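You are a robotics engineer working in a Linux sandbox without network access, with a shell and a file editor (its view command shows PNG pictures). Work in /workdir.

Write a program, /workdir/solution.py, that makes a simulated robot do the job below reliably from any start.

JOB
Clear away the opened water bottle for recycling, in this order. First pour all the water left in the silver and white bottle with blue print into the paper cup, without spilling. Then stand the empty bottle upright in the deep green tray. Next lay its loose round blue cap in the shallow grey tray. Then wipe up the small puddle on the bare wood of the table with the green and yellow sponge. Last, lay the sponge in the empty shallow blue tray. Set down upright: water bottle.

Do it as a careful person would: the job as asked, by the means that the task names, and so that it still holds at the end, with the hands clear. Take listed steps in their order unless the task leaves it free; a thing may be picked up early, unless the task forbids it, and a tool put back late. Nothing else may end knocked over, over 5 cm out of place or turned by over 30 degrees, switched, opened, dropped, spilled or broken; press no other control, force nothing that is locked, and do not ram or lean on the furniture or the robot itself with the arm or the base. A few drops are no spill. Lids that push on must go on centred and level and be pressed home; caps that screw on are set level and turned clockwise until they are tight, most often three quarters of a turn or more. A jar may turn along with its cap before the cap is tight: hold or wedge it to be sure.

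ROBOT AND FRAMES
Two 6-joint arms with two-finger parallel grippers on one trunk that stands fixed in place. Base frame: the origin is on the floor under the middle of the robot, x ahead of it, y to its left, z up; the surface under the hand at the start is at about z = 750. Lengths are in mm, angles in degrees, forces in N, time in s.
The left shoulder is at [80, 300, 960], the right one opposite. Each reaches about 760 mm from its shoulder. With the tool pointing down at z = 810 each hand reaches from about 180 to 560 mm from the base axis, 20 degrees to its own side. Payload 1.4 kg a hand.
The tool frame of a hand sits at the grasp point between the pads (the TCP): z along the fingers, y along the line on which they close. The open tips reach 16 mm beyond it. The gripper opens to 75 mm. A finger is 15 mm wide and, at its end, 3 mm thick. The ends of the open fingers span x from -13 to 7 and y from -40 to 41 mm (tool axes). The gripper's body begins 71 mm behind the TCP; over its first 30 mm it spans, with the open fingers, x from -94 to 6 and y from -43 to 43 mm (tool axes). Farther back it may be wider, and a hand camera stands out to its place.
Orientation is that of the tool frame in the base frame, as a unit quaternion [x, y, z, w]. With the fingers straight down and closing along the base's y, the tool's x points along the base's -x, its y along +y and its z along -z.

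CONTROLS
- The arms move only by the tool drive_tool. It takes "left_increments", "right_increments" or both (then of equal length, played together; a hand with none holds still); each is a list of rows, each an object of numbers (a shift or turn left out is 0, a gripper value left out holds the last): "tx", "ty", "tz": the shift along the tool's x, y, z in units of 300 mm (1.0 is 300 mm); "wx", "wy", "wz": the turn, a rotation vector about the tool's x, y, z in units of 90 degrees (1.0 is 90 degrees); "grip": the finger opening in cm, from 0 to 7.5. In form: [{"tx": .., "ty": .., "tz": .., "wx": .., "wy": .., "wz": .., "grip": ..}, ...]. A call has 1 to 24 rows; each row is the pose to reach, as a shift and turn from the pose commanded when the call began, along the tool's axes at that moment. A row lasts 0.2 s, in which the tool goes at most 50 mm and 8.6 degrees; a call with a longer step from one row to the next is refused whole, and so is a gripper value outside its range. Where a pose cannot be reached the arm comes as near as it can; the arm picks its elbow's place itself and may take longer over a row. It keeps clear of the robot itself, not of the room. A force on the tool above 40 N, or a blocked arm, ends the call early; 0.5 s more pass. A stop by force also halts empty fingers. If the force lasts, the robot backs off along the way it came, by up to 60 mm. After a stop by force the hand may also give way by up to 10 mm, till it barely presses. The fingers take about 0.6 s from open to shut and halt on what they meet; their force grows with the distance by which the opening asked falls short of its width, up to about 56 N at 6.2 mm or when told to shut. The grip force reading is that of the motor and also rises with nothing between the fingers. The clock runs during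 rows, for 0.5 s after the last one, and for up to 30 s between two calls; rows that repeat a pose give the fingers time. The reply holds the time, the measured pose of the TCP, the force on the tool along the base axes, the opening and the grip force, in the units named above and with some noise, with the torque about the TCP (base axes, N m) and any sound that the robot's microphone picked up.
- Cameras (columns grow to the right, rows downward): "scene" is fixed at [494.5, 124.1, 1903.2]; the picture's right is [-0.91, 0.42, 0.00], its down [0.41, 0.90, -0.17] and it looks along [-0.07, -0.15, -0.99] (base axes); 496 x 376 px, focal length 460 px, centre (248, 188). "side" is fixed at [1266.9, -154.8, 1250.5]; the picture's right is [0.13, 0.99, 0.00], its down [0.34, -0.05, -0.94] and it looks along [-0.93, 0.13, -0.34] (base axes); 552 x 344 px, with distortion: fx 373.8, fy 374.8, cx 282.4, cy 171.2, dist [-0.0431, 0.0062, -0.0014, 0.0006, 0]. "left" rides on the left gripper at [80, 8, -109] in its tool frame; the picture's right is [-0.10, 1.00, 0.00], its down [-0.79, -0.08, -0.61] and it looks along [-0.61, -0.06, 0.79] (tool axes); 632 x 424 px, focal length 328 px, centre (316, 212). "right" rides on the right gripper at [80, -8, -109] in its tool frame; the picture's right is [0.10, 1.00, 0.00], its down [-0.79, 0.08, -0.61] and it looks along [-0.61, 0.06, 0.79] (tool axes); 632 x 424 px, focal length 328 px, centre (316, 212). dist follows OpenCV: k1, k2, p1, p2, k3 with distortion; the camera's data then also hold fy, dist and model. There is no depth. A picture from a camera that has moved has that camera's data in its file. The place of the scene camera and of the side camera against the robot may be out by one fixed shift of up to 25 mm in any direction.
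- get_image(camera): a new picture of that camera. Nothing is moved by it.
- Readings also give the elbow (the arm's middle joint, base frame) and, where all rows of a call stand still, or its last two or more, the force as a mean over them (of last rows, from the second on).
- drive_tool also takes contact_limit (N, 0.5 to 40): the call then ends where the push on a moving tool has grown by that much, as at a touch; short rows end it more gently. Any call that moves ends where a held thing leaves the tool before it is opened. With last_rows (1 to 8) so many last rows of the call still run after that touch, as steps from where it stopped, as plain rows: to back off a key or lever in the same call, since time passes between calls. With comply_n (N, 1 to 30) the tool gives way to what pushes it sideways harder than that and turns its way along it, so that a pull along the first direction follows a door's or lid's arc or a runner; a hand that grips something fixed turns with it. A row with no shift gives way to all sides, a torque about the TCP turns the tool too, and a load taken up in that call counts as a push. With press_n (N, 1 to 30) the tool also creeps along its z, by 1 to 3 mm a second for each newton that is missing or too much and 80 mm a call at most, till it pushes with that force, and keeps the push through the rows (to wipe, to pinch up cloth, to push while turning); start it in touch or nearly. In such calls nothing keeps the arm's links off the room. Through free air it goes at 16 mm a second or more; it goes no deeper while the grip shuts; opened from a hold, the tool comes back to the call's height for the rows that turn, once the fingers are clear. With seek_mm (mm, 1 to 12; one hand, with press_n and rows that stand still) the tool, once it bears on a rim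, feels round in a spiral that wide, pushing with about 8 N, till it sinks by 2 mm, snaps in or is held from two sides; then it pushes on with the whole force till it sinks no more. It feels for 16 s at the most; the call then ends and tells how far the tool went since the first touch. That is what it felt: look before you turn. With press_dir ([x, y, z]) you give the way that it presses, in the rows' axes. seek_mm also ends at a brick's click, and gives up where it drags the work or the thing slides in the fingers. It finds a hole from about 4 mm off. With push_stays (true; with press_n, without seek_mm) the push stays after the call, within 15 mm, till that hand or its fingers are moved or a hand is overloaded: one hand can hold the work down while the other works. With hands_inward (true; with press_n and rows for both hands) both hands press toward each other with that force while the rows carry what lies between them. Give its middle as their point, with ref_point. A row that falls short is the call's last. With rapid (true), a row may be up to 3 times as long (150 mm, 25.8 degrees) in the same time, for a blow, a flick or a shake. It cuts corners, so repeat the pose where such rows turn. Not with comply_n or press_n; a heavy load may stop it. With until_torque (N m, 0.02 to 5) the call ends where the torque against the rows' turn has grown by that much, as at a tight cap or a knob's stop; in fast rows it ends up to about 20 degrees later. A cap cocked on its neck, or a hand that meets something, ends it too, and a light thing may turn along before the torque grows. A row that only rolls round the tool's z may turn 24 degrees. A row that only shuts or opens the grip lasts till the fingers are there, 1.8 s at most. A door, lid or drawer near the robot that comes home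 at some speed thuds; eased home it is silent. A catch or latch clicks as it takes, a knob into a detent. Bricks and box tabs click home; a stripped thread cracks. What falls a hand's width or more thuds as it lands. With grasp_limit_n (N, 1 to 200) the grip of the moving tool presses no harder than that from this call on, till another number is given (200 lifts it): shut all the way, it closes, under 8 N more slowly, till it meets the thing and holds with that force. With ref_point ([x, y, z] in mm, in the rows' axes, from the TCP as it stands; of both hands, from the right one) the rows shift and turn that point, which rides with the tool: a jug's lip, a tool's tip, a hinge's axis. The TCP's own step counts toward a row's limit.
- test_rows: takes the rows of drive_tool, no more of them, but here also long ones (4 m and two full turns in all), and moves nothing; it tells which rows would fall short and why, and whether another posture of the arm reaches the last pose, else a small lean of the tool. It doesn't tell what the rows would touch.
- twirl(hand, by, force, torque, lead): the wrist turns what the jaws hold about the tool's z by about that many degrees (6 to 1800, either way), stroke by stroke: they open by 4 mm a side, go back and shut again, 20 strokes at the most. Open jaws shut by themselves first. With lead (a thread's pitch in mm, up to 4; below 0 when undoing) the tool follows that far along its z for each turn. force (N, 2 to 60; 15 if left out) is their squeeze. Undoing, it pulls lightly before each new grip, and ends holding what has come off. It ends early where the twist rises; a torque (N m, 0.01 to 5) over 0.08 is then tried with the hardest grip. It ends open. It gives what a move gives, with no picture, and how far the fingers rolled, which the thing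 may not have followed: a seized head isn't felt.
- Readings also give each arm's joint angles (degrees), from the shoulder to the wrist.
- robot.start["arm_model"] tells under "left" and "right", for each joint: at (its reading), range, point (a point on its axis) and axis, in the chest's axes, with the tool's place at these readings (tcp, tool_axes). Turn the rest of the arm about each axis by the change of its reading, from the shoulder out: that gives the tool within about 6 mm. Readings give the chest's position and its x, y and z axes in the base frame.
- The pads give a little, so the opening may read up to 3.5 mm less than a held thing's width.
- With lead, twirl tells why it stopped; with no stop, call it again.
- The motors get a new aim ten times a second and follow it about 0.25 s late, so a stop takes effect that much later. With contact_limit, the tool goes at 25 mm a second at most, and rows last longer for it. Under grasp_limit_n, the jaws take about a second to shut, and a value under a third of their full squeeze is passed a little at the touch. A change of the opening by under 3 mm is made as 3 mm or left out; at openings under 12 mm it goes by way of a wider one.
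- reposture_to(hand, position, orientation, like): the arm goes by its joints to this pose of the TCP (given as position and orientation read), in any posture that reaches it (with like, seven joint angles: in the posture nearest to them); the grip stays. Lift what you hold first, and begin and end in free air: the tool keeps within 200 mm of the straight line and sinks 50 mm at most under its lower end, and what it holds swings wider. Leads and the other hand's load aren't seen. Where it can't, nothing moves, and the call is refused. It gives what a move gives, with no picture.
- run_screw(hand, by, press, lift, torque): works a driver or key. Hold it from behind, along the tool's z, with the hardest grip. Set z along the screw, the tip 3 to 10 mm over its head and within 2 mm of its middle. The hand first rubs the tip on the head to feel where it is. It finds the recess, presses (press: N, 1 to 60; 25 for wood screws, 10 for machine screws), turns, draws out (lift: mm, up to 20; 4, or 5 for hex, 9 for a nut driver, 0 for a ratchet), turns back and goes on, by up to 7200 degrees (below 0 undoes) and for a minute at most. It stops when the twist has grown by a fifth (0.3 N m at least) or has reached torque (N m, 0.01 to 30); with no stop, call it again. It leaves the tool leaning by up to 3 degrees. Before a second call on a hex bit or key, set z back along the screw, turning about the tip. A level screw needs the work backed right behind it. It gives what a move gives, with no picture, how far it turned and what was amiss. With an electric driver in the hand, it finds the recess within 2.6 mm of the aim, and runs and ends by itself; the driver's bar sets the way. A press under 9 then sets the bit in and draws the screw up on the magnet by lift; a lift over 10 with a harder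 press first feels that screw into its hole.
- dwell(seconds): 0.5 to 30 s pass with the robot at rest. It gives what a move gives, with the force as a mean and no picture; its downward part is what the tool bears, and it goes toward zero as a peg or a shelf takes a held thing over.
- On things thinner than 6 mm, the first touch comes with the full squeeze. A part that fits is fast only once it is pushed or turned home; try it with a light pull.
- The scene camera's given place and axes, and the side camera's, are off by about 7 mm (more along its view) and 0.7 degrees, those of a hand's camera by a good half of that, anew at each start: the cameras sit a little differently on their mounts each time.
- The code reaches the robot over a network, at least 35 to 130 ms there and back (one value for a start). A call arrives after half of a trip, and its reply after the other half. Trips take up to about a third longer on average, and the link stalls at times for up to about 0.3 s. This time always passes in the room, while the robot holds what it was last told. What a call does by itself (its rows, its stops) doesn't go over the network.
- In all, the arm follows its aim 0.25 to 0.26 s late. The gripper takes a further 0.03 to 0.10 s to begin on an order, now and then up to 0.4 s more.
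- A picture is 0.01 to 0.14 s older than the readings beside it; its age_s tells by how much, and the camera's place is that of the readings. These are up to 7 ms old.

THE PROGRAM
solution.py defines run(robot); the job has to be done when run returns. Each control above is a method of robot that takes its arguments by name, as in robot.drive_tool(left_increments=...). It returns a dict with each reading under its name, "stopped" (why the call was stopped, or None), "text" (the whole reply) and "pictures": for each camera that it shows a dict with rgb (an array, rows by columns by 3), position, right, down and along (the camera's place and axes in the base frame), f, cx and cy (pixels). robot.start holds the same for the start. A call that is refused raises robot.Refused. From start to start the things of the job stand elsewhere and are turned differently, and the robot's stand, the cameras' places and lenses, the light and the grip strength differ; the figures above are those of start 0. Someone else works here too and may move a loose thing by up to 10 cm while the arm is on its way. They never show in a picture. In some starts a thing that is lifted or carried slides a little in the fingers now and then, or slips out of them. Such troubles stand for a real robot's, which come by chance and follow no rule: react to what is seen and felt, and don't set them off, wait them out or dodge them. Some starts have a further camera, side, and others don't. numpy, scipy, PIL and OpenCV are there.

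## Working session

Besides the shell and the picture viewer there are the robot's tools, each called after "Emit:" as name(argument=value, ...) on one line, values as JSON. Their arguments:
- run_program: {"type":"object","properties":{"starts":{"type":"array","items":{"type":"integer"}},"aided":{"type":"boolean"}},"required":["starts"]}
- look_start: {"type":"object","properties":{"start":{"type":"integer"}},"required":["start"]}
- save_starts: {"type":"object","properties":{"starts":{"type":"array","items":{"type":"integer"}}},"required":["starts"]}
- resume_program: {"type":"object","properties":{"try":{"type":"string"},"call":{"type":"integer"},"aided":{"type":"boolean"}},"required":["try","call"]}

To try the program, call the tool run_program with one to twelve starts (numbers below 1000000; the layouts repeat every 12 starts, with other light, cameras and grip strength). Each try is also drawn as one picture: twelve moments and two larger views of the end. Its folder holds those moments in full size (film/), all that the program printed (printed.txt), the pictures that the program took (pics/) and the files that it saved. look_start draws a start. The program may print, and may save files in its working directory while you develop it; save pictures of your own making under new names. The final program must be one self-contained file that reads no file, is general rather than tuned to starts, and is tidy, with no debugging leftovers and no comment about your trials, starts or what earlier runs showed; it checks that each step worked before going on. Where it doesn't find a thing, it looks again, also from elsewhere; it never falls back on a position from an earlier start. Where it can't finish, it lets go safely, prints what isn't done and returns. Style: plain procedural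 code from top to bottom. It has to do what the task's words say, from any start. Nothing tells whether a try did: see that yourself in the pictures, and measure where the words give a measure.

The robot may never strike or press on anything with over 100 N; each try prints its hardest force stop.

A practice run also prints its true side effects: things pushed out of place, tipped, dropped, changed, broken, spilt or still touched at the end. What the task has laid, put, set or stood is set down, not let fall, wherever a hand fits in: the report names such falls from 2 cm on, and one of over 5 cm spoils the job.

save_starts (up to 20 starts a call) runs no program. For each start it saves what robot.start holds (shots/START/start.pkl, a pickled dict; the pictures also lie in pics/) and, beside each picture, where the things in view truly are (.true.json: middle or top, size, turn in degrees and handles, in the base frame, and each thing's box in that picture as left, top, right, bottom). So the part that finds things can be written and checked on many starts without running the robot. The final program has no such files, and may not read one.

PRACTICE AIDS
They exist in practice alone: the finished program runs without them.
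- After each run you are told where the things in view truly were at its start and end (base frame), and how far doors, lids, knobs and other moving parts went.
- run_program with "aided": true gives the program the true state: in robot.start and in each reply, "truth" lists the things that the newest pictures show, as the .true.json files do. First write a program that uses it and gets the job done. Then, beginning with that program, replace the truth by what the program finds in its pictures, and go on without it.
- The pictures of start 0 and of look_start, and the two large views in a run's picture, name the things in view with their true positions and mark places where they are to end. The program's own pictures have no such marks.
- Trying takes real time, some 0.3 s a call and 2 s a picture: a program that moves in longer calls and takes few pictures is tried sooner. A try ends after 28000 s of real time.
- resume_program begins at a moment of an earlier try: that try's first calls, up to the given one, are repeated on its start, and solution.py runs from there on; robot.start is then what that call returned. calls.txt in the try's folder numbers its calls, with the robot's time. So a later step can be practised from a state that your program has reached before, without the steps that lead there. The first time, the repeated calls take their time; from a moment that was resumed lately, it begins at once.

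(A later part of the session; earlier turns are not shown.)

Emit:
run_program(starts=[200,201,202,203,204,205,206,207,208,209,210,211])

```text
start 200: the program ran to its end; ended at 385 s after 306 calls; force stops 0; side effects: none; picture: runs/012_start200/film.png
truly, at the start (base frame, mm): water can middle [482.0, 174.0, 840.0], turned 135.0 degrees; paper cup middle [545.0, 53.0, 806.0], turned 20.0 degrees; green dice tray top [534.0, 339.0, 752.0], turned -91.0 degrees; water can cap middle [410.0, 0.0, 758.0], turned -90.0 degrees; grey plate tray top [546.0, -197.0, 752.0], turned 11.0 degrees; sponge middle [384.0, -151.0, 766.0]; blue card tray top [448.0, -356.0, 752.0], turned -91.0 degrees; blue card tray middle [448.0, -356.0, 755.0], turned 179.0 degrees; green dice tray middle [534.0, 339.0, 764.0], turned 179.0 degrees; grey plate tray middle [546.0, -197.0, 756.0], turned -79.0 degrees; white charging plug middle [711.0, -335.0, 754.0], turned 90.0 degrees; chip card reader middle [700.0, -416.0, 771.0], turned -180.0 degrees; spray bottle trigger middle [410.0, -638.0, 975.0], turned to -0.0 degrees (shut 0.0, open 20.0); rubber stamp middle [660.0, -530.0, 790.0], turned -90.0 degrees; laminated guide board middle [707.0, 430.0, 752.0], turned 180.0 degrees; spray bottle middle [410.0, -675.0, 885.0], turned -90.0 degrees
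truly, at the end (base frame, mm): water can middle [539.0, 334.0, 842.0], turned 156.0 degrees; paper cup middle [550.0, 56.0, 806.0], turned 18.0 degrees; green dice tray top [534.0, 339.0, 752.0], turned -91.0 degrees; water can cap middle [548.0, -197.0, 760.0], turned -109.0 degrees; grey plate tray top [546.0, -197.0, 752.0], turned 11.0 degrees; sponge middle [449.0, -359.0, 768.0]; blue card tray top [448.0, -360.0, 752.0], turned -90.0 degrees; spray bottle trigger middle [410.0, -638.0, 975.0], turned to -0.0 degrees (shut 0.0, open 20.0); spray bottle middle [410.0, -675.0, 885.0], turned -90.0 degrees; blue card tray middle [448.0, -360.0, 755.0], turned -180.0 degrees
truly, parts that move: spray bottle trigger turns from 0 (shut) to 20 (open) degrees: -0 at the start, -0 to -0 on the way, -0 at the end; cased miner fan turns from 0 (shut) to 360 (open) degrees: 0 at the start, 0 to 0 on the way, 0 at the end
call 305 All done.

start 201: the program ran to its end; ended at 335 s after 281 calls; force stops 0; side effects: none; picture: runs/012_start201/film.png
truly, at the start (base frame, mm): water can middle [530.0, 165.0, 840.0], turned 99.0 degrees; paper cup middle [489.0, 0.0, 806.0], turned -21.0 degrees; green dice tray top [465.0, 326.0, 752.0], turned 26.0 degrees; water can cap middle [360.0, -50.0, 758.0], turned -90.0 degrees; grey plate tray top [542.0, -282.0, 752.0], turned -91.0 degrees; sponge middle [382.0, -209.0, 766.0]; blue card tray top [400.0, -425.0, 752.0], turned 105.0 degrees; green dice tray middle [465.0, 326.0, 764.0], turned -64.0 degrees; blue card tray middle [400.0, -425.0, 755.0], turned 15.0 degrees; grey plate tray middle [542.0, -282.0, 756.0], turned 179.0 degrees; laminated guide board middle [657.0, 380.0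, 752.0], turned 180.0 degrees; white charging plug middle [661.0, -385.0, 754.0], turned 90.0 degrees; round power plug middle [660.0, -185.0, 755.0], turned 90.0 degrees; chip card reader middle [650.0, -466.0, 771.0], turned -180.0 degrees; touchscreen wallet side button middle [631.0, -57.0, 757.0], slid to -0.0 (shut 0.0, open 0.0); black touchscreen wallet middle [666.0, -87.0, 756.0], turned -169.0 degrees
truly, at the end (base frame, mm): water can middle [474.0, 319.0, 842.0], turned 129.0 degrees; paper cup middle [489.0, 1.0, 806.0], turned -20.0 degrees; green dice tray top [465.0, 326.0, 752.0], turned 26.0 degrees; water can cap middle [545.0, -281.0, 760.0], turned -128.0 degrees; grey plate tray top [542.0, -282.0, 752.0], turned -91.0 degrees; sponge middle [399.0, -428.0, 768.0]; blue card tray top [400.0, -429.0, 752.0], turned 104.0 degrees; spray bottle trigger middle [360.0, -688.0, 975.0], turned to -0.0 degrees (shut 0.0, open 20.0); spray bottle middle [360.0, -725.0, 885.0], turned -90.0 degrees; blue card tray middle [400.0, -429.0, 755.0], turned 14.0 degrees; green dice tray middle [465.0, 326.0, 764.0], turned -64.0 degrees
truly, parts that move: touchscreen wallet side button slides from 0 (shut) to 0 (open) mm: -0 at the start, -0 to -0 on the way, -0 at the end; spray bottle trigger turns from 0 (shut) to 20 (open) degrees: -0 at the start, -0 to -0 on the way, -0 at the end; cased miner fan turns from 0 (shut) to 360 (open) degrees: 0 at the start, 0 to 0 on the way, 0 at the end; wallet down key slides from 0 (shut) to 1 (open) mm: -0 at the start, -0 to -0 on the way, -0 at the end; wallet ok key slides from 0 (shut) to 1 (open) mm: -0 at the start, -0 to -0 on the way, -0 at the end; wallet on key slides from 0 (shut) to 1 (open) mm: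 -0 at the start, -0 to -0 on the way, -0 at the end
call 280 All done.

start 202: the program ran to its end; ended at 348 s after 277 calls; force stops 0; side effects: none; picture: runs/012_start202/film.png
truly, at the start (base frame, mm): water can middle [555.0, 178.0, 840.0], turned 90.0 degrees; paper cup middle [499.0, 67.0, 806.0], turned -18.0 degrees; green dice tray top [439.0, 357.0, 752.0], turned 99.0 degrees; water can cap middle [410.0, 0.0, 758.0], turned -90.0 degrees; grey plate tray top [590.0, -200.0, 752.0], turned 0.0 degrees; sponge middle [405.0, -127.0, 766.0]; blue card tray top [449.0, -270.0, 752.0], turned 68.0 degrees; green dice tray middle [439.0, 357.0, 764.0], turned 9.0 degrees; blue card tray middle [449.0, -270.0, 755.0], turned -22.0 degrees; grey plate tray middle [590.0, -200.0, 756.0], turned -90.0 degrees; white charging plug middle [711.0, -335.0, 754.0], turned 90.0 degrees; chip card reader middle [700.0, -416.0, 771.0], turned -180.0 degrees; spray bottle trigger middle [410.0, -638.0, 975.0], turned to -0.0 degrees (shut 0.0, open 20.0); laminated guide board middle [707.0, 430.0, 752.0], turned 180.0 degrees; rubber stamp middle [660.0, -530.0, 790.0], turned -90.0 degrees; spray bottle middle [410.0, -675.0, 885.0], turned -90.0 degrees
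truly, at the end (base frame, mm): water can middle [448.0, 356.0, 842.0], turned 141.0 degrees; paper cup middle [499.0, 67.0, 806.0], turned -18.0 degrees; green dice tray top [439.0, 357.0, 752.0], turned 99.0 degrees; water can cap middle [593.0, -200.0, 760.0], turned -119.0 degrees; grey plate tray top [590.0, -200.0, 752.0], turned 0.0 degrees; sponge middle [447.0, -269.0, 768.0]; blue card tray top [449.0, -270.0, 752.0], turned 68.0 degrees; spray bottle trigger middle [410.0, -638.0, 975.0], turned to -0.0 degrees (shut 0.0, open 20.0); spray bottle middle [410.0, -675.0, 885.0], turned -90.0 degrees; green dice tray middle [439.0, 357.0, 764.0], turned 9.0 degrees
truly, parts that move: spray bottle trigger turns from 0 (shut) to 20 (open) degrees: -0 at the start, -0 to -0 on the way, -0 at the end; touchscreen wallet side button slides from 0 (shut) to 0 (open) mm: -0 at the start, -0 to -0 on the way, -0 at the end; cased miner fan turns from 0 (shut) to 360 (open) degrees: 0 at the start, 0 to 0 on the way, 0 at the end
call 276 All done.

start 203: the program ran to its end; ended at 321 s after 270 calls; force stops 0; side effects: none; picture: runs/012_start203/film.png
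truly, at the start (base frame, mm): water can middle [546.0, 230.0, 840.0], turned -78.0 degrees; paper cup middle [511.0, 108.0, 806.0], turned 11.0 degrees; green dice tray top [419.0, 439.0, 752.0], turned -137.0 degrees; water can cap middle [360.0, 0.0, 758.0], turned -90.0 degrees; grey plate tray top [548.0, -220.0, 752.0], turned 2.0 degrees; sponge middle [354.0, -125.0, 766.0]; blue card tray top [385.0, -329.0, 752.0], turned -169.0 degrees; blue card tray middle [385.0, -329.0, 755.0], turned 102.0 degrees; green dice tray middle [419.0, 439.0, 764.0], turned 133.0 degrees; grey plate tray middle [548.0, -220.0, 756.0], turned -88.0 degrees; white charging plug middle [661.0, -335.0, 754.0], turned 90.0 degrees; chip card reader middle [650.0, -416.0, 771.0], turned -180.0 degrees; laminated guide board middle [657.0, 430.0, 752.0], turned 180.0 degrees; rubber stamp middle [610.0, -530.0, 790.0], turned -90.0 degrees; round power plug middle [660.0, -135.0, 755.0], turned 90.0 degrees; spray bottle middle [360.0, -675.0, 885.0], turned -90.0 degrees
truly, at the end (base frame, mm): water can middle [422.0, 440.0, 842.0], turned -9.0 degrees; paper cup middle [511.0, 108.0, 806.0], turned 11.0 degrees; green dice tray top [419.0, 439.0, 752.0], turned -137.0 degrees; water can cap middle [548.0, -220.0, 760.0], turned -138.0 degrees; grey plate tray top [548.0, -220.0, 752.0], turned 2.0 degrees; sponge middle [387.0, -327.0, 768.0]; blue card tray top [387.0, -328.0, 752.0], turned -168.0 degrees; spray bottle trigger middle [360.0, -638.0, 975.0], turned to -0.0 degrees (shut 0.0, open 20.0); spray bottle middle [360.0, -675.0, 885.0], turned -90.0 degrees; green dice tray middle [419.0, 439.0, 764.0], turned 133.0 degrees; blue card tray middle [387.0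, -328.0, 755.0], turned 102.0 degrees
truly, parts that move: spray bottle trigger turns from 0 (shut) to 20 (open) degrees: -0 at the start, -0 to -0 on the way, -0 at the end; cased miner fan turns from 0 (shut) to 360 (open) degrees: 0 at the start, 0 to 0 on the way, 0 at the end; touchscreen wallet side button slides from 0 (shut) to 0 (open) mm: -0 at the start, -0 to -0 on the way, -0 at the end; centre punch tip slides from 0 (shut) to 12 (open) mm: -0 at the start, -0 to -0 on the way, -0 at the end
call 269 All done.

start 204: the program ran to its end; ended at 327 s after 274 calls; force stops 0; side effects: none; picture: runs/012_start204/film.png
truly, at the start (base frame, mm): water can middle [579.0, 146.0, 840.0], turned -147.0 degrees; paper cup middle [475.0, 46.0, 806.0], turned -175.0 degrees; green dice tray top [531.0, 292.0, 752.0], turned -11.0 degrees; water can cap middle [410.0, -100.0, 758.0], turned -90.0 degrees; grey plate tray top [599.0, -306.0, 752.0], turned -94.0 degrees; sponge middle [390.0, -242.0, 766.0]; blue card tray top [421.0, -358.0, 752.0], turned 177.0 degrees; blue card tray middle [421.0, -358.0, 755.0], turned 87.0 degrees; green dice tray middle [531.0, 292.0, 764.0], turned -101.0 degrees; grey plate tray middle [599.0, -306.0, 756.0], turned 176.0 degrees; round power plug middle [710.0, -235.0, 755.0], turned 90.0 degrees; laminated guide board middle [707.0, 330.0, 752.0], turned 180.0 degrees; touchscreen wallet side button middle [681.0, -107.0, 757.0], slid to -0.0 (shut 0.0, open 0.0); white charging plug middle [711.0, -435.0, 754.0], turned 90.0 degrees; black touchscreen wallet middle [716.0, -137.0, 756.0], turned -169.0 degrees; chip card reader middle [700.0, -516.0, 771.0], turned -180.0 degrees
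truly, at the end (base frame, mm): water can middle [530.0, 288.0, 842.0], turned -120.0 degrees; paper cup middle [475.0, 45.0, 806.0], turned -174.0 degrees; green dice tray top [531.0, 292.0, 752.0], turned -11.0 degrees; water can cap middle [599.0, -306.0, 760.0], turned -121.0 degrees; grey plate tray top [599.0, -306.0, 752.0], turned -94.0 degrees; sponge middle [423.0, -357.0, 768.0]; blue card tray top [425.0, -358.0, 752.0], turned 178.0 degrees; spray bottle trigger middle [410.0, -738.0, 975.0], turned to -0.0 degrees (shut 0.0, open 20.0); blue card tray middle [425.0, -358.0, 755.0], turned 88.0 degrees; spray bottle middle [410.0, -775.0, 885.0], turned -90.0 degrees
truly, parts that move: touchscreen wallet side button slides from 0 (shut) to 0 (open) mm: -0 at the start, -0 to -0 on the way, -0 at the end; spray bottle trigger turns from 0 (shut) to 20 (open) degrees: -0 at the start, -0 to -0 on the way, -0 at the end; cased miner fan turns from 0 (shut) to 360 (open) degrees: 0 at the start, 0 to 0 on the way, 0 at the end
call 273 All done.

start 205: the program ran to its end; ended at 327 s after 278 calls; force stops 0; side effects: none; picture: runs/012_start205/film.png
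truly, at the start (base frame, mm): water can middle [443.0, 144.0, 840.0], turned 125.0 degrees; paper cup middle [579.0, 118.0, 806.0], turned -88.0 degrees; green dice tray top [485.0, 362.0, 752.0], turned -92.0 degrees; water can cap middle [410.0, 0.0, 758.0], turned -90.0 degrees; grey plate tray top [596.0, -233.0, 752.0], turned 97.0 degrees; sponge middle [393.0, -96.0, 766.0]; blue card tray top [464.0, -269.0, 752.0], turned -126.0 degrees; blue card tray middle [464.0, -269.0, 755.0], turned 144.0 degrees; green dice tray middle [485.0, 362.0, 764.0], turned 178.0 degrees; grey plate tray middle [596.0, -233.0, 756.0], turned 7.0 degrees; white charging plug middle [711.0, -335.0, 754.0], turned 90.0 degrees; chip card reader middle [700.0, -416.0, 771.0], turned -180.0 degrees; spray bottle trigger middle [410.0, -638.0, 975.0], turned to -0.0 degrees (shut 0.0, open 20.0); laminated guide board middle [707.0, 430.0, 752.0], turned 180.0 degrees; rubber stamp middle [660.0, -530.0, 790.0], turned -90.0 degrees; round power plug middle [710.0, -135.0, 755.0], turned 90.0 degrees
truly, at the end (base frame, mm): water can middle [492.0, 357.0, 842.0], turned 137.0 degrees; paper cup middle [579.0, 118.0, 806.0], turned -88.0 degrees; green dice tray top [485.0, 362.0, 752.0], turned -92.0 degrees; water can cap middle [596.0, -234.0, 760.0], turned -134.0 degrees; grey plate tray top [595.0, -233.0, 752.0], turned 97.0 degrees; sponge middle [465.0, -268.0, 768.0]; blue card tray top [469.0, -268.0, 752.0], turned -126.0 degrees; spray bottle trigger middle [410.0, -638.0, 975.0], turned to -0.0 degrees (shut 0.0, open 20.0); spray bottle middle [410.0, -675.0, 885.0], turned -90.0 degrees; green dice tray middle [485.0, 362.0, 764.0], turned 178.0 degrees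; blue card tray middle [469.0, -268.0, 755.0], turned 144.0 degrees
truly, parts that move: spray bottle trigger turns from 0 (shut) to 20 (open) degrees: -0 at the start, -0 to -0 on the way, -0 at the end; touchscreen wallet side button slides from 0 (shut) to 0 (open) mm: -0 at the start, -0 to -0 on the way, -0 at the end; cased miner fan turns from 0 (shut) to 360 (open) degrees: 0 at the start, 0 to 0 on the way, 0 at the end; centre punch tip slides from 0 (shut) to 12 (open) mm: -0 at the start, -0 to -0 on the way, -0 at the end
call 277 All done.

start 206: the program ran to its end; ended at 370 s after 297 calls; force stops 0; side effects: none; picture: runs/012_start206/film.png
truly, at the start (base frame, mm): water can middle [547.0, 147.0, 840.0], turned 50.0 degrees; paper cup middle [507.0, -10.0, 806.0], turned 90.0 degrees; green dice tray top [447.0, 283.0, 752.0], turned 178.0 degrees; water can cap middle [360.0, -50.0, 758.0], turned -90.0 degrees; grey plate tray top [540.0, -250.0, 752.0], turned 0.0 degrees; sponge middle [374.0, -151.0, 766.0]; blue card tray top [379.0, -327.0, 752.0], turned -88.0 degrees; blue card tray middle [379.0, -327.0, 755.0], turned -178.0 degrees; green dice tray middle [447.0, 283.0, 764.0], turned 88.0 degrees; grey plate tray middle [540.0, -250.0, 756.0], turned -90.0 degrees; laminated guide board middle [657.0, 380.0, 752.0], turned 180.0 degrees; white charging plug middle [661.0, -385.0, 754.0], turned 90.0 degrees; round power plug middle [660.0, -185.0, 755.0], turned 90.0 degrees; chip card reader middle [650.0, -466.0, 771.0], turned -180.0 degrees; touchscreen wallet side button middle [631.0, -57.0, 757.0], slid to -0.0 (shut 0.0, open 0.0); rubber stamp middle [610.0, -580.0, 790.0], turned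 -90.0 degrees
truly, at the end (base frame, mm): water can middle [455.0, 282.0, 842.0], turned 74.0 degrees; paper cup middle [506.0, -10.0, 806.0], turned 89.0 degrees; green dice tray top [447.0, 283.0, 752.0], turned 178.0 degrees; water can cap middle [542.0, -249.0, 760.0], turned -96.0 degrees; grey plate tray top [540.0, -250.0, 752.0], turned 0.0 degrees; sponge middle [378.0, -331.0, 768.0]; blue card tray top [379.0, -332.0, 752.0], turned -88.0 degrees; spray bottle trigger middle [360.0, -688.0, 975.0], turned to -0.0 degrees (shut 0.0, open 20.0); spray bottle middle [360.0, -725.0, 885.0], turned -90.0 degrees; blue card tray middle [379.0, -332.0, 755.0], turned -178.0 degrees; green dice tray middle [447.0, 283.0, 764.0], turned 88.0 degrees
truly, parts that move: touchscreen wallet side button slides from 0 (shut) to 0 (open) mm: -0 at the start, -0 to -0 on the way, -0 at the end; spray bottle trigger turns from 0 (shut) to 20 (open) degrees: -0 at the start, -0 to -0 on the way, -0 at the end; cased miner fan turns from 0 (shut) to 360 (open) degrees: 0 at the start, 0 to 0 on the way, 0 at the end
call 296 All done.

start 207: the program ran to its end; ended at 380 s after 322 calls; force stops 0; side effects: none; picture: runs/012_start207/film.png
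truly, at the start (base frame, mm): water can middle [442.0, 3.0, 840.0], turned -13.0 degrees; paper cup middle [594.0, -19.0, 806.0], turned 27.0 degrees; green dice tray top [459.0, 250.0, 752.0], turned -83.0 degrees; water can cap middle [410.0, -100.0, 758.0], turned -90.0 degrees; grey plate tray top [590.0, -300.0, 752.0], turned 0.0 degrees; sponge middle [430.0, -201.0, 766.0]; blue card tray top [416.0, -355.0, 752.0], turned 10.0 degrees; blue card tray middle [416.0, -355.0, 755.0], turned -80.0 degrees; green dice tray middle [459.0, 250.0, 764.0], turned -173.0 degrees; grey plate tray middle [590.0, -300.0, 756.0], turned -90.0 degrees; laminated guide board middle [707.0, 330.0, 752.0], turned 180.0 degrees; round power plug middle [710.0, -235.0, 755.0], turned 90.0 degrees; white charging plug middle [711.0, -435.0, 754.0], turned 90.0 degrees; black touchscreen wallet middle [716.0, -137.0, 756.0], turned -169.0 degrees; chip card reader middle [700.0, -516.0, 771.0], turned -180.0 degrees; steel punching block middle [730.0, 520.0, 761.0], turned 180.0 degrees
truly, at the end (base frame, mm): water can middle [464.0, 244.0, 842.0], turned 29.0 degrees; paper cup middle [594.0, -19.0, 806.0], turned 27.0 degrees; green dice tray top [459.0, 250.0, 752.0], turned -83.0 degrees; water can cap middle [590.0, -302.0, 760.0], turned -51.0 degrees; grey plate tray top [590.0, -300.0, 752.0], turned 0.0 degrees; sponge middle [416.0, -353.0, 768.0]; blue card tray top [417.0, -354.0, 752.0], turned 11.0 degrees; spray bottle trigger middle [410.0, -738.0, 975.0], turned to -0.0 degrees (shut 0.0, open 20.0); blue card tray middle [417.0, -354.0, 755.0], turned -79.0 degrees; spray bottle middle [410.0, -775.0, 885.0], turned -90.0 degrees
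truly, parts that move: spray bottle trigger turns from 0 (shut) to 20 (open) degrees: -0 at the start, -0 to -0 on the way, -0 at the end; cased miner fan turns from 0 (shut) to 360 (open) degrees: 0 at the start, 0 to 0 on the way, 0 at the end
call 137 lay_cap: the cap slipped out of the fingers
call 321 All done.

start 208: the program ran to its end; ended at 361 s after 301 calls; force stops 0; side effects: none; picture: runs/012_start208/film.png
truly, at the start (base frame, mm): water can middle [513.0, 222.0, 840.0], turned -108.0 degrees; paper cup middle [526.0, 63.0, 806.0], turned 114.0 degrees; green dice tray top [453.0, 364.0, 752.0], turned 87.0 degrees; water can cap middle [410.0, 0.0, 758.0], turned -90.0 degrees; grey plate tray top [587.0, -300.0, 752.0], turned 3.0 degrees; sponge middle [407.0, -127.0, 766.0]; blue card tray top [443.0, -319.0, 752.0], turned -73.0 degrees; blue card tray middle [443.0, -319.0, 755.0], turned -163.0 degrees; green dice tray middle [453.0, 364.0, 764.0], turned -3.0 degrees; grey plate tray middle [587.0, -300.0, 756.0], turned -87.0 degrees; white charging plug middle [711.0, -335.0, 754.0], turned 90.0 degrees; chip card reader middle [700.0, -416.0, 771.0], turned -180.0 degrees; spray bottle trigger middle [410.0, -638.0, 975.0], turned to -0.0 degrees (shut 0.0, open 20.0); rubber stamp middle [660.0, -530.0, 790.0], turned -90.0 degrees; laminated guide board middle [707.0, 430.0, 752.0], turned 180.0 degrees; spray bottle middle [410.0, -675.0, 885.0], turned -90.0 degrees
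truly, at the end (base frame, mm): water can middle [459.0, 369.0, 842.0], turned -118.0 degrees; paper cup middle [526.0, 63.0, 806.0], turned 114.0 degrees; green dice tray top [453.0, 364.0, 752.0], turned 87.0 degrees; water can cap middle [590.0, -303.0, 760.0], turned -141.0 degrees; grey plate tray top [587.0, -300.0, 752.0], turned 3.0 degrees; sponge middle [444.0, -324.0, 768.0]; blue card tray top [445.0, -323.0, 752.0], turned -73.0 degrees; spray bottle trigger middle [410.0, -638.0, 975.0], turned to -0.0 degrees (shut 0.0, open 20.0); spray bottle middle [410.0, -675.0, 885.0], turned -90.0 degrees; green dice tray middle [453.0, 364.0, 764.0], turned -3.0 degrees; blue card tray middle [445.0, -323.0, 755.0], turned -163.0 degrees
truly, parts that move: spray bottle trigger turns from 0 (shut) to 20 (open) degrees: -0 at the start, -0 to -0 on the way, -0 at the end; touchscreen wallet side button slides from 0 (shut) to 0 (open) mm: -0 at the start, -0 to -0 on the way, -0 at the end; cased miner fan turns from 0 (shut) to 360 (open) degrees: 0 at the start, 0 to 0 on the way, 0 at the end
call 300 All done.

start 209: the program ran to its end; ended at 386 s after 323 calls; force stops 0; side effects: none; picture: runs/012_start209/film.png
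truly, at the start (base frame, mm): water can middle [421.0, 177.0, 840.0], turned -29.0 degrees; paper cup middle [553.0, -1.0, 806.0], turned 1.0 degrees; green dice tray top [438.0, 396.0, 752.0], turned 45.0 degrees; water can cap middle [410.0, -50.0, 758.0], turned -90.0 degrees; grey plate tray top [600.0, -264.0, 752.0], turned 96.0 degrees; sponge middle [454.0, -245.0, 766.0]; blue card tray top [557.0, -401.0, 752.0], turned 88.0 degrees; green dice tray middle [438.0, 396.0, 764.0], turned -45.0 degrees; blue card tray middle [557.0, -401.0, 755.0], turned -2.0 degrees; grey plate tray middle [600.0, -264.0, 756.0], turned 6.0 degrees; laminated guide board middle [707.0, 380.0, 752.0], turned 180.0 degrees; white charging plug middle [711.0, -385.0, 754.0], turned 90.0 degrees; round power plug middle [710.0, -185.0, 755.0], turned 90.0 degrees; chip card reader middle [700.0, -466.0, 771.0], turned -180.0 degrees; spray bottle trigger middle [410.0, -688.0, 975.0], turned to -0.0 degrees (shut 0.0, open 20.0); rubber stamp middle [660.0, -580.0, 790.0], turned -90.0 degrees
truly, at the end (base frame, mm): water can middle [446.0, 394.0, 842.0], turned 62.0 degrees; paper cup middle [553.0, -1.0, 806.0], turned 1.0 degrees; green dice tray top [438.0, 396.0, 752.0], turned 45.0 degrees; water can cap middle [600.0, -268.0, 760.0], turned -91.0 degrees; grey plate tray top [600.0, -264.0, 752.0], turned 96.0 degrees; sponge middle [554.0, -403.0, 768.0]; blue card tray top [557.0, -401.0, 752.0], turned 88.0 degrees; spray bottle trigger middle [410.0, -688.0, 975.0], turned to -0.0 degrees (shut 0.0, open 20.0); spray bottle middle [410.0, -725.0, 885.0], turned -90.0 degrees; green dice tray middle [438.0, 396.0, 764.0], turned -45.0 degrees
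truly, parts that move: spray bottle trigger turns from 0 (shut) to 20 (open) degrees: -0 at the start, -0 to -0 on the way, -0 at the end; cased miner fan turns from 0 (shut) to 360 (open) degrees: 0 at the start, 0 to 0 on the way, 0 at the end
call 322 All done.

start 210: the program ran to its end; ended at 315 s after 276 calls; force stops 0; side effects: none; picture: runs/012_start210/film.png
truly, at the start (base frame, mm): water can middle [449.0, 90.0, 840.0], turned 64.0 degrees; paper cup middle [599.0, 23.0, 806.0], turned -50.0 degrees; green dice tray top [456.0, 302.0, 752.0], turned -177.0 degrees; water can cap middle [410.0, -100.0, 758.0], turned -90.0 degrees; grey plate tray top [594.0, -363.0, 752.0], turned 100.0 degrees; sponge middle [445.0, -260.0, 766.0]; blue card tray top [446.0, -433.0, 752.0], turned -144.0 degrees; green dice tray middle [456.0, 302.0, 764.0], turned 93.0 degrees; blue card tray middle [446.0, -433.0, 755.0], turned 127.0 degrees; grey plate tray middle [594.0, -363.0, 756.0], turned 10.0 degrees; laminated guide board middle [707.0, 330.0, 752.0], turned 180.0 degrees; round power plug middle [710.0, -235.0, 755.0], turned 90.0 degrees; white charging plug middle [711.0, -435.0, 754.0], turned 90.0 degrees; black touchscreen wallet middle [716.0, -137.0, 756.0], turned -169.0 degrees; chip card reader middle [700.0, -516.0, 771.0], turned -180.0 degrees; orange opening pick middle [727.0, -104.0, 751.0], turned 176.0 degrees
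truly, at the end (base frame, mm): water can middle [452.0, 297.0, 842.0], turned 123.0 degrees; paper cup middle [599.0, 23.0, 806.0], turned -50.0 degrees; green dice tray top [456.0, 302.0, 752.0], turned -177.0 degrees; water can cap middle [594.0, -364.0, 760.0], turned -128.0 degrees; grey plate tray top [594.0, -363.0, 752.0], turned 100.0 degrees; sponge middle [447.0, -430.0, 768.0]; blue card tray top [448.0, -431.0, 752.0], turned -143.0 degrees; spray bottle trigger middle [410.0, -738.0, 975.0], turned to -0.0 degrees (shut 0.0, open 20.0); blue card tray middle [448.0, -431.0, 755.0], turned 127.0 degrees; spray bottle middle [410.0, -775.0, 885.0], turned -90.0 degrees; green dice tray middle [456.0, 302.0, 764.0], turned 93.0 degrees
truly, parts that move: spray bottle trigger turns from 0 (shut) to 20 (open) degrees: -0 at the start, -0 to -0 on the way, -0 at the end; cased miner fan turns from 0 (shut) to 360 (open) degrees: 0 at the start, 0 to 0 on the way, 0 at the end; centre punch tip slides from 0 (shut) to 12 (open) mm: -0 at the start, -0 to -0 on the way, -0 at the end
call 275 All done.

start 211: the program ran to its end; ended at 333 s after 272 calls; force stops 0; side effects: none; picture: runs/012_start211/film.png
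truly, at the start (base frame, mm): water can middle [420.0, 127.0, 840.0], turned 170.0 degrees; paper cup middle [450.0, 21.0, 806.0], turned 162.0 degrees; green dice tray top [411.0, 397.0, 752.0], turned 131.0 degrees; water can cap middle [360.0, -50.0, 758.0], turned -90.0 degrees; grey plate tray top [540.0, -250.0, 752.0], turned 0.0 degrees; sponge middle [340.0, -156.0, 766.0]; blue card tray top [495.0, -380.0, 752.0], turned -178.0 degrees; green dice tray middle [411.0, 397.0, 764.0], turned 41.0 degrees; blue card tray middle [495.0, -380.0, 755.0], turned 92.0 degrees; grey plate tray middle [540.0, -250.0, 756.0], turned -90.0 degrees; laminated guide board middle [657.0, 380.0, 752.0], turned 180.0 degrees; white charging plug middle [661.0, -385.0, 754.0], turned 90.0 degrees; round power plug middle [660.0, -185.0, 755.0], turned 90.0 degrees; chip card reader middle [650.0, -466.0, 771.0], turned -180.0 degrees; touchscreen wallet side button middle [631.0, -57.0, 757.0], slid to -0.0 (shut 0.0, open 0.0); black touchscreen wallet middle [666.0, -87.0, 756.0], turned -169.0 degrees
truly, at the end (base frame, mm): water can middle [414.0, 392.0, 842.0], turned -90.0 degrees; paper cup middle [502.0, 13.0, 806.0], turned 160.0 degrees; green dice tray top [411.0, 397.0, 752.0], turned 131.0 degrees; water can cap middle [539.0, -251.0, 760.0], turned -124.0 degrees; grey plate tray top [540.0, -250.0, 752.0], turned 0.0 degrees; sponge middle [340.0, -154.0, 766.0]; blue card tray top [495.0, -380.0, 752.0], turned -178.0 degrees; spray bottle trigger middle [360.0, -688.0, 975.0], turned to -0.0 degrees (shut 0.0, open 20.0); spray bottle middle [360.0, -725.0, 885.0], turned -90.0 degrees; green dice tray middle [411.0, 397.0, 764.0], turned 41.0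 degrees; blue card tray middle [495.0, -380.0, 755.0], turned 92.0 degrees
truly, parts that move: touchscreen wallet side button slides from 0 (shut) to 0 (open) mm: -0 at the start, -0 to -0 on the way, -0 at the end; spray bottle trigger turns from 0 (shut) to 20 (open) degrees: -0 at the start, -0 to -0 on the way, -0 at the end; cased miner fan turns from 0 (shut) to 360 (open) degrees: 0 at the start, 0 to 0 on the way, 0 at the end
call 187 wipe: the right arm was stopped: stopped in row 4 (right hand): the held thing left the tool; the commanded pose is now the measured one
call 202 wipe: the right arm was stopped: stopped in row 4 (right hand): the held thing left the tool; the commanded pose is now the measured one
call 217 wipe: the right arm was stopped: stopped in row 4 (right hand): the held thing left the tool; the commanded pose is now the measured one
call 232 wipe: the right arm was stopped: stopped in row 4 (right hand): the held thing left the tool; the commanded pose is now the measured one
call 247 wipe: the right arm was stopped: stopped in row 4 (right hand): the held thing left the tool; the commanded pose is now the measured one
call 271 Not done: wipe, lay_sponge, confirm
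```

```bash
cd /workdir && ./py dev/rep.py runs/012* | grep -v "confirm scene\|All done" | cut -c1-220; grep -n "wipe" runs/012_start211/dev.txt | sed -n 1,42p | cut -c1-190
```

```text
== 012_start200
  wet ['scene 309 1.0', 'right 400 0.9', 'scene 331 1.0', 'right 13 0.85', 'scene 0 1.0', 'right 0 0.93', 'scene 0 1.0'] strokes 6
  load ['44 stand_bottle/check_load 0.71 [1,0,-1,0,4,0]', '61 wipe/fetch/check_load 0.52 [-1,0,4,0,1,0]'] min 0.54 0.45
== 012_start201
  wet ['scene 344 0.98', 'right 362 0.87', 'scene 374 1.0', 'right 0 0.87', 'scene 0 1.0'] strokes 4
  load ['24 pour/check_load 0.79 [4,0,0,0,1,-1]', '66 wipe/check_load 0.49 [-2,0,4,-1,0,-1]'] min 0.76 0.43
     look 12 pour/fetch/stays left bottle ->  MISS
     look 13 pour/fetch/stays left bottle ->  MISS
== 012_start202
  wet ['scene 281 1.0', 'right 569 0.98', 'scene 348 1.0', 'right 0 0.96', 'scene 0 1.0'] strokes 4
  load ['64 wipe/check_load 0.5 [-3,0,4,0,1,0]'] min 0.75 0.41
== 012_start203
  wet ['scene 257 1.0', 'right 372 0.89', 'scene 302 1.0', 'right 0 0.92', 'scene 0 1.0'] strokes 4
  load ['65 lay_sponge/fetch 0.44 [-2,0,6,0,-1,-2]'] min 0.8 0.41
== 012_start204
  wet ['scene 295 1.0', 'right 361 0.92', 'scene 364 1.0', 'right 0 0.94', 'scene 0 1.0'] strokes 4
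  load ['65 lay_sponge/fetch 0.41 [-3,0,4,0,0,0]'] min 0.73 0.41
     look 72 lay_sponge/check_in right sponge+blue tray -> spong MISS
== 012_start205
  wet ['scene 273 1.0', 'right 348 0.83', 'scene 303 1.0', 'right 0 0.87', 'scene 0 1.0'] strokes 4
  load ['39 stand_bottle/fetch 0.76 [7,0,-3,2,7,0]', '59 wipe/fetch/check_load 0.57 [-1,0,4,0,0,0]'] min 0.76 0.55
== 012_start206
  wet ['scene 213 0.88', 'right 369 0.94', 'scene 226 0.89', 'right 12 0.93', 'scene 0 0.89', 'right 0 0.93', 'scene 0 0.89'] strokes 6
  load ['39 stand_bottle/fetch 0.71 [3,0,1,4,2,1]', '64 wipe/check_load 0.58 [-2,0,4,0,0,0]'] min 0.66 0.52
== 012_start207
  wet ['scene 371 1.0', 'right 350 0.88', 'scene 429 1.0', 'right 0 0.89', 'scene 19 1.0', 'right 0 0.9', 'scene 0 1.0'] strokes 7
  load ['22 pour/check_load 0.51 [6,0,0,-2,3,-1]', '61 wipe/fetch/check_load 0.55 [-1,0,4,1,1,0]'] min 0.4 0.44
   *** lay_cap: the cap slipped out of the fingers
== 012_start208
  wet ['scene 215 0.94', 'right 292 0.66', 'scene 283 0.98', 'right 34 0.69', 'scene 0 0.98', 'right 0 0.72', 'scene 0 0.98'] strokes 6
  load ['69 lay_sponge/fetch 0.47 [-3,-1,4,1,1,0]'] min 0.85 0.39
     look 16 pour/fetch/stays left bottle ->  MISS
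== 012_start209
  wet ['scene 290 0.98', 'right 418 0.88', 'scene 307 0.99', 'right 15 0.81', 'scene 0 0.99', 'right 0 0.82', 'scene 23 0.99', 'right 0 0.83', 'scene 0 0.99'] strokes 8
  load ['20 pour/check_load 0.49 [3,-1,1,6,0,3]', '58 wipe/fetch/check_load 0.4 [-2,0,5,-2,2,-1]'] min 0.41 0.38
== 012_start210
  wet ['scene 295 1.0', 'right 396 0.94', 'scene 336 1.0', 'right 0 0.86', 'scene 0 1.0'] strokes 4
  load ['58 wipe/fetch/check_load 0.57 [-1,0,4,0,1,0]'] min 0.69 0.49
      ! 182 right stopped in row 2 (right hand): the held thing left the tool; the commanded pose is now the measured one
== 012_start211
  wet ['scene 290 1.0', 'right 352 0.91', 'scene 337 0.98', 'right 170 0.95', 'scene 186 0.98', 'right 68 0.92', 'scene 0 0.98', 'right 0 0.96', 'scene 17 0.98'] strokes 4
  load ['63 wipe/fetch 0.5 [-1,0,4,1,1,0]'] min 0.8 0.49
     look 18 pour scene  -> cup,cap,spong,green,grey ,blue   MOVED cup[53.1 -7.2  0. ]
      ! 187 right stopped in row 4 (right hand): the held thing left the tool; the commanded pose is now the measured one
   *** wipe: the right arm was stopped: stopped in row 4 (right hand): the held thing left the tool; the commanded pose is now the measured one
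      ! 202 right stopped in row 4 (right hand): the held thing left the tool; the commanded pose is now the measured one
   *** wipe: the right arm was stopped: stopped in row 4 (right hand): the held thing left the tool; the commanded pose is now the measured one
      ! 217 right stopped in row 4 (right hand): the held thing left the tool; the commanded pose is now the measured one
   *** wipe: the right arm was stopped: stopped in row 4 (right hand): the held thing left the tool; the commanded pose is now the measured one
      ! 232 right stopped in row 4 (right hand): the held thing left the tool; the commanded pose is now the measured one
   *** wipe: the right arm was stopped: stopped in row 4 (right hand): the held thing left the tool; the commanded pose is now the measured one
      ! 247 right stopped in row 4 (right hand): the held thing left the tool; the commanded pose is now the measured one
   *** wipe: the right arm was stopped: stopped in row 4 (right hand): the held thing left the tool; the commanded pose is now the measured one
   *** Not done: wipe, lay_sponge, confirm
163:  look 53 wipe/fetch/find scene  -> bottl,cup,spong,green 
164: go 168 wipe/fetch/find/travel right 8 t 203.0 at [ 282.1 -182.6  913.6] err [-1.  -1.2  3.5] 0.3 F [4.8, -0.9, -0.9] w 75.0 0.0
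165:  look 54 wipe/fetch/find right sponge -> spong,cap,grey   d [ 0.6 -3.3  2.4] tilt [ 0.3  2.8 -1. ]
166: go 170 wipe/fetch/travel right 15 t 207.7 at [ 317.1 -113.9  833.9] err [-3.1 -1.8 -0.6] 0.7 F [-3.2, -6.3, -0.4] w 75.0 0.1
167:  look 55 wipe/fetch/stays right sponge -> spong  d [2.6 1.5 2.3] tilt [ 0.1  2.5 -1. ]
168: go 172 wipe/fetch/home_in/creep right 1 t 208.7 at [ 324.  -110.5  833.8] err [1.7 4.5 3.2] 1.0 F [-0.5, 0.5, 0.6] w 75.0 0.1
169: go 173 wipe/fetch/home_in/creep right 1 t 209.4 at [ 321.7 -118.6  823.8] err [-2.2 -0.5 -1.2] 0.1 F [-0.4, 2.4, 0.6] w 75.0 0.1
170: go 174 wipe/fetch/home_in/creep right 1 t 210.2 at [ 325.7 -121.1  820.5] err [0.1 0.1 1.1] 0.2 F [-0.3, 0.2, 1.6] w 75.0 0.0
171: go 175 wipe/fetch/home_in/creep right 1 t 210.9 at [ 327.5 -125.5  813. ] err [ 0.3 -1.1 -0.6] 0.6 F [0.1, 1.6, 1.4] w 75.0 0.1
172: go 176 wipe/fetch/home_in/creep right 1 t 211.7 at [ 328.1 -127.7  806.4] err [-0.8 -0.2 -1.5] 0.4 F [-2.9, -1.7, 2.7] w 75.0 0.0
173:  look 56 wipe/fetch/home_in/stays right sponge -> spong  d [-1.   0.1 -1.1] tilt [-0.   2.2 -1. ]
174: go 178 wipe/fetch/home_in/creep right 1 t 212.8 at [ 329.5 -129.7  806.8] err [-0.3 -2.2 -1.1] 0.3 F [-3.2, -2.3, 0.6] w 75.0 0.1
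175:  look 57 wipe/fetch/home_in/stays right sponge -> spong  d [-0.2  0.  -0.1] tilt [-0.1  2.1 -1. ]
176: go 180 wipe/fetch/creep right 1 t 213.8 at [ 334.8 -130.5  803.2] err [2.6 2.  2.5] 0.1 F [-0.3, -0.7, 1.6] w 75.0 0.0
177: go 181 wipe/fetch/creep right 1 t 214.6 at [ 334.  -136.2  795.4] err [-0.8 -0.6  0.8] 0.1 F [0.4, 1.8, 0.9] w 75.0 0.0
178: go 182 wipe/fetch/creep right 1 t 215.3 at [ 337.9 -138.3  787.5] err [ 0.6  0.3 -1.1] 0.2 F [-1.3, 1.5, 2.1] w 75.0 0.0
179: go 183 wipe/fetch/creep right 1 t 216.1 at [ 340.4 -141.7  783. ] err [0.6 0.1 0.5] 0.3 F [-3.2, -0.5, 3.3] w 75.0 0.0
180: go 184 wipe/fetch/creep right 1 t 216.8 at [ 341.8 -146.2  776.1] err [-0.6 -1.4 -0.3] 0.3 F [-0.9, -0.1, 1.1] w 75.0 0.0
183: go 187 wipe/fetch right 8 t 219.8 at [ 338.7 -148.8  792.9] err [ -3.5  -2.8 -43.4] 1.3 F [0.4, -0.3, -0.5] w 44.0 5.9
184:*** wipe: the right arm was stopped: stopped in row 4 (right hand): the held thing left the tool; the commanded pose is now the measured one
186:  load 59 wipe/fetch sponge True 0.54 [-0.8 -0.3  3.4] [0.6 1.7 0.1]
187:  look 60 wipe scene  -> bottl,cup,cap,green,grey ,blue  
188: go 191 wipe/see_water/travel right 19 t 226.7 at [ 499.5 -276.1  914.9] err [0.1 1.8 5.7] 1.0 F [-9.3, 0.8, -1.6] w 44.0 5.9
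189:  look 61 wipe/see_water right  -> cup  d [-0.3  2.4  3.1] tilt [-0.3  2.5 -1. ]
191:  look 62 wipe/see_water scene  -> bottl,cup,cap,green,grey  
193: go 194 wipe/wipe_over/travel right 9 t 231.5 at [ 516.5 -101.4  819.3] err [2.5 0.1 4.7] 0.7 F [-3.2, -1.8, 2.1] w 44.0 6.1
194: go 195 wipe/wipe_over/creep right 1 t 232.3 at [ 516.1 -101.   813.1] err [0.1 0.4 0.9] 0.2 F [0.6, -1.5, 3.9] w 44.0 5.9
195: go 196 wipe/wipe_over/creep right 1 t 233.0 at [ 515.6 -102.   804.6] err [ 0.1 -0.5 -0.4] 0.2 F [0.3, -0.3, 2.6] w 44.0 6.2
196: go 197 wipe/wipe_over/creep right 1 t 233.8 at [ 514.5 -102.2  797.9] err [-0.5 -0.8  0. ] 0.3 F [-0.4, -0.5, 2.3] w 44.0 6.1
197: go 198 wipe/wipe_over/creep right 1 t 234.6 at [ 515.3 -101.4  790.2] err [ 0.8  0.1 -0.5] 0.3 F [0.3, -0.6, 2.3] w 44.0 6.0
198: go 199 wipe/wipe_over/creep right 1 t 235.3 at [ 514.6 -101.3  785.6] err [0.6 0.2 2. ] 0.2 F [-1.7, -1.2, 3.9] w 44.0 6.4
199: go 200 wipe/wipe_over right 6 t 237.1 at [ 516.8 -100.2  779.8] err [ 2.9  1.4 10.2] 1.0 F [0.3, 0.0, 7.1] w 44.4 7.0
200: go 201 wipe/wipe_over right 15 t 240.6 at [ 456.3 -125.1  781.6] err [20.7  9.1  1.8] 4.8 F [4.3, 1.2, 0.7] w 44.2 6.7
202: go 202 wipe/wipe_over right 7 t 242.4 at [ 429.9 -136.6  788.4] err [-26.4 -11.6 -48.3] 6.9 F [0.5, 0.0, -0.6] w 44.0 6.4
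203:*** wipe: the right arm was stopped: stopped in row 4 (right hand): the held thing left the tool; the commanded pose is now the measured one
205:  load 63 wipe/fetch sponge True 0.5 [-1.2 -0.1  4. ] [0.8 1.1 0.4]
206:  look 64 wipe scene  -> bottl,cup,cap,green,grey ,blue  
207: go 206 wipe/see_water/travel right 8 t 247.0 at [ 502.  -275.6  918.1] err [2.5 2.3 8.9] 1.0 F [-8.8, 0.5, -1.8] w 44.0 6.0
208:  look 65 wipe/see_water right  -> cup  d [-0.5 -2.6  1.8] tilt [-0.   2.6 -1. ]
210:  look 66 wipe/see_water scene  -> bottl,cup,cap,green,grey  
212: go 209 wipe/wipe_over/travel right 12 t 252.7 at [ 519.1 -132.1  820.2] err [4.4 0.6 5. ] 0.5 F [2.3, 1.9, 1.0] w 44.0 6.0
213: go 210 wipe/wipe_over/creep right 1 t 253.5 at [ 517.4 -132.   812. ] err [-0.8  0.2 -1. ] 0.1 F [-1.0, -0.1, 2.2] w 44.0 5.6
```

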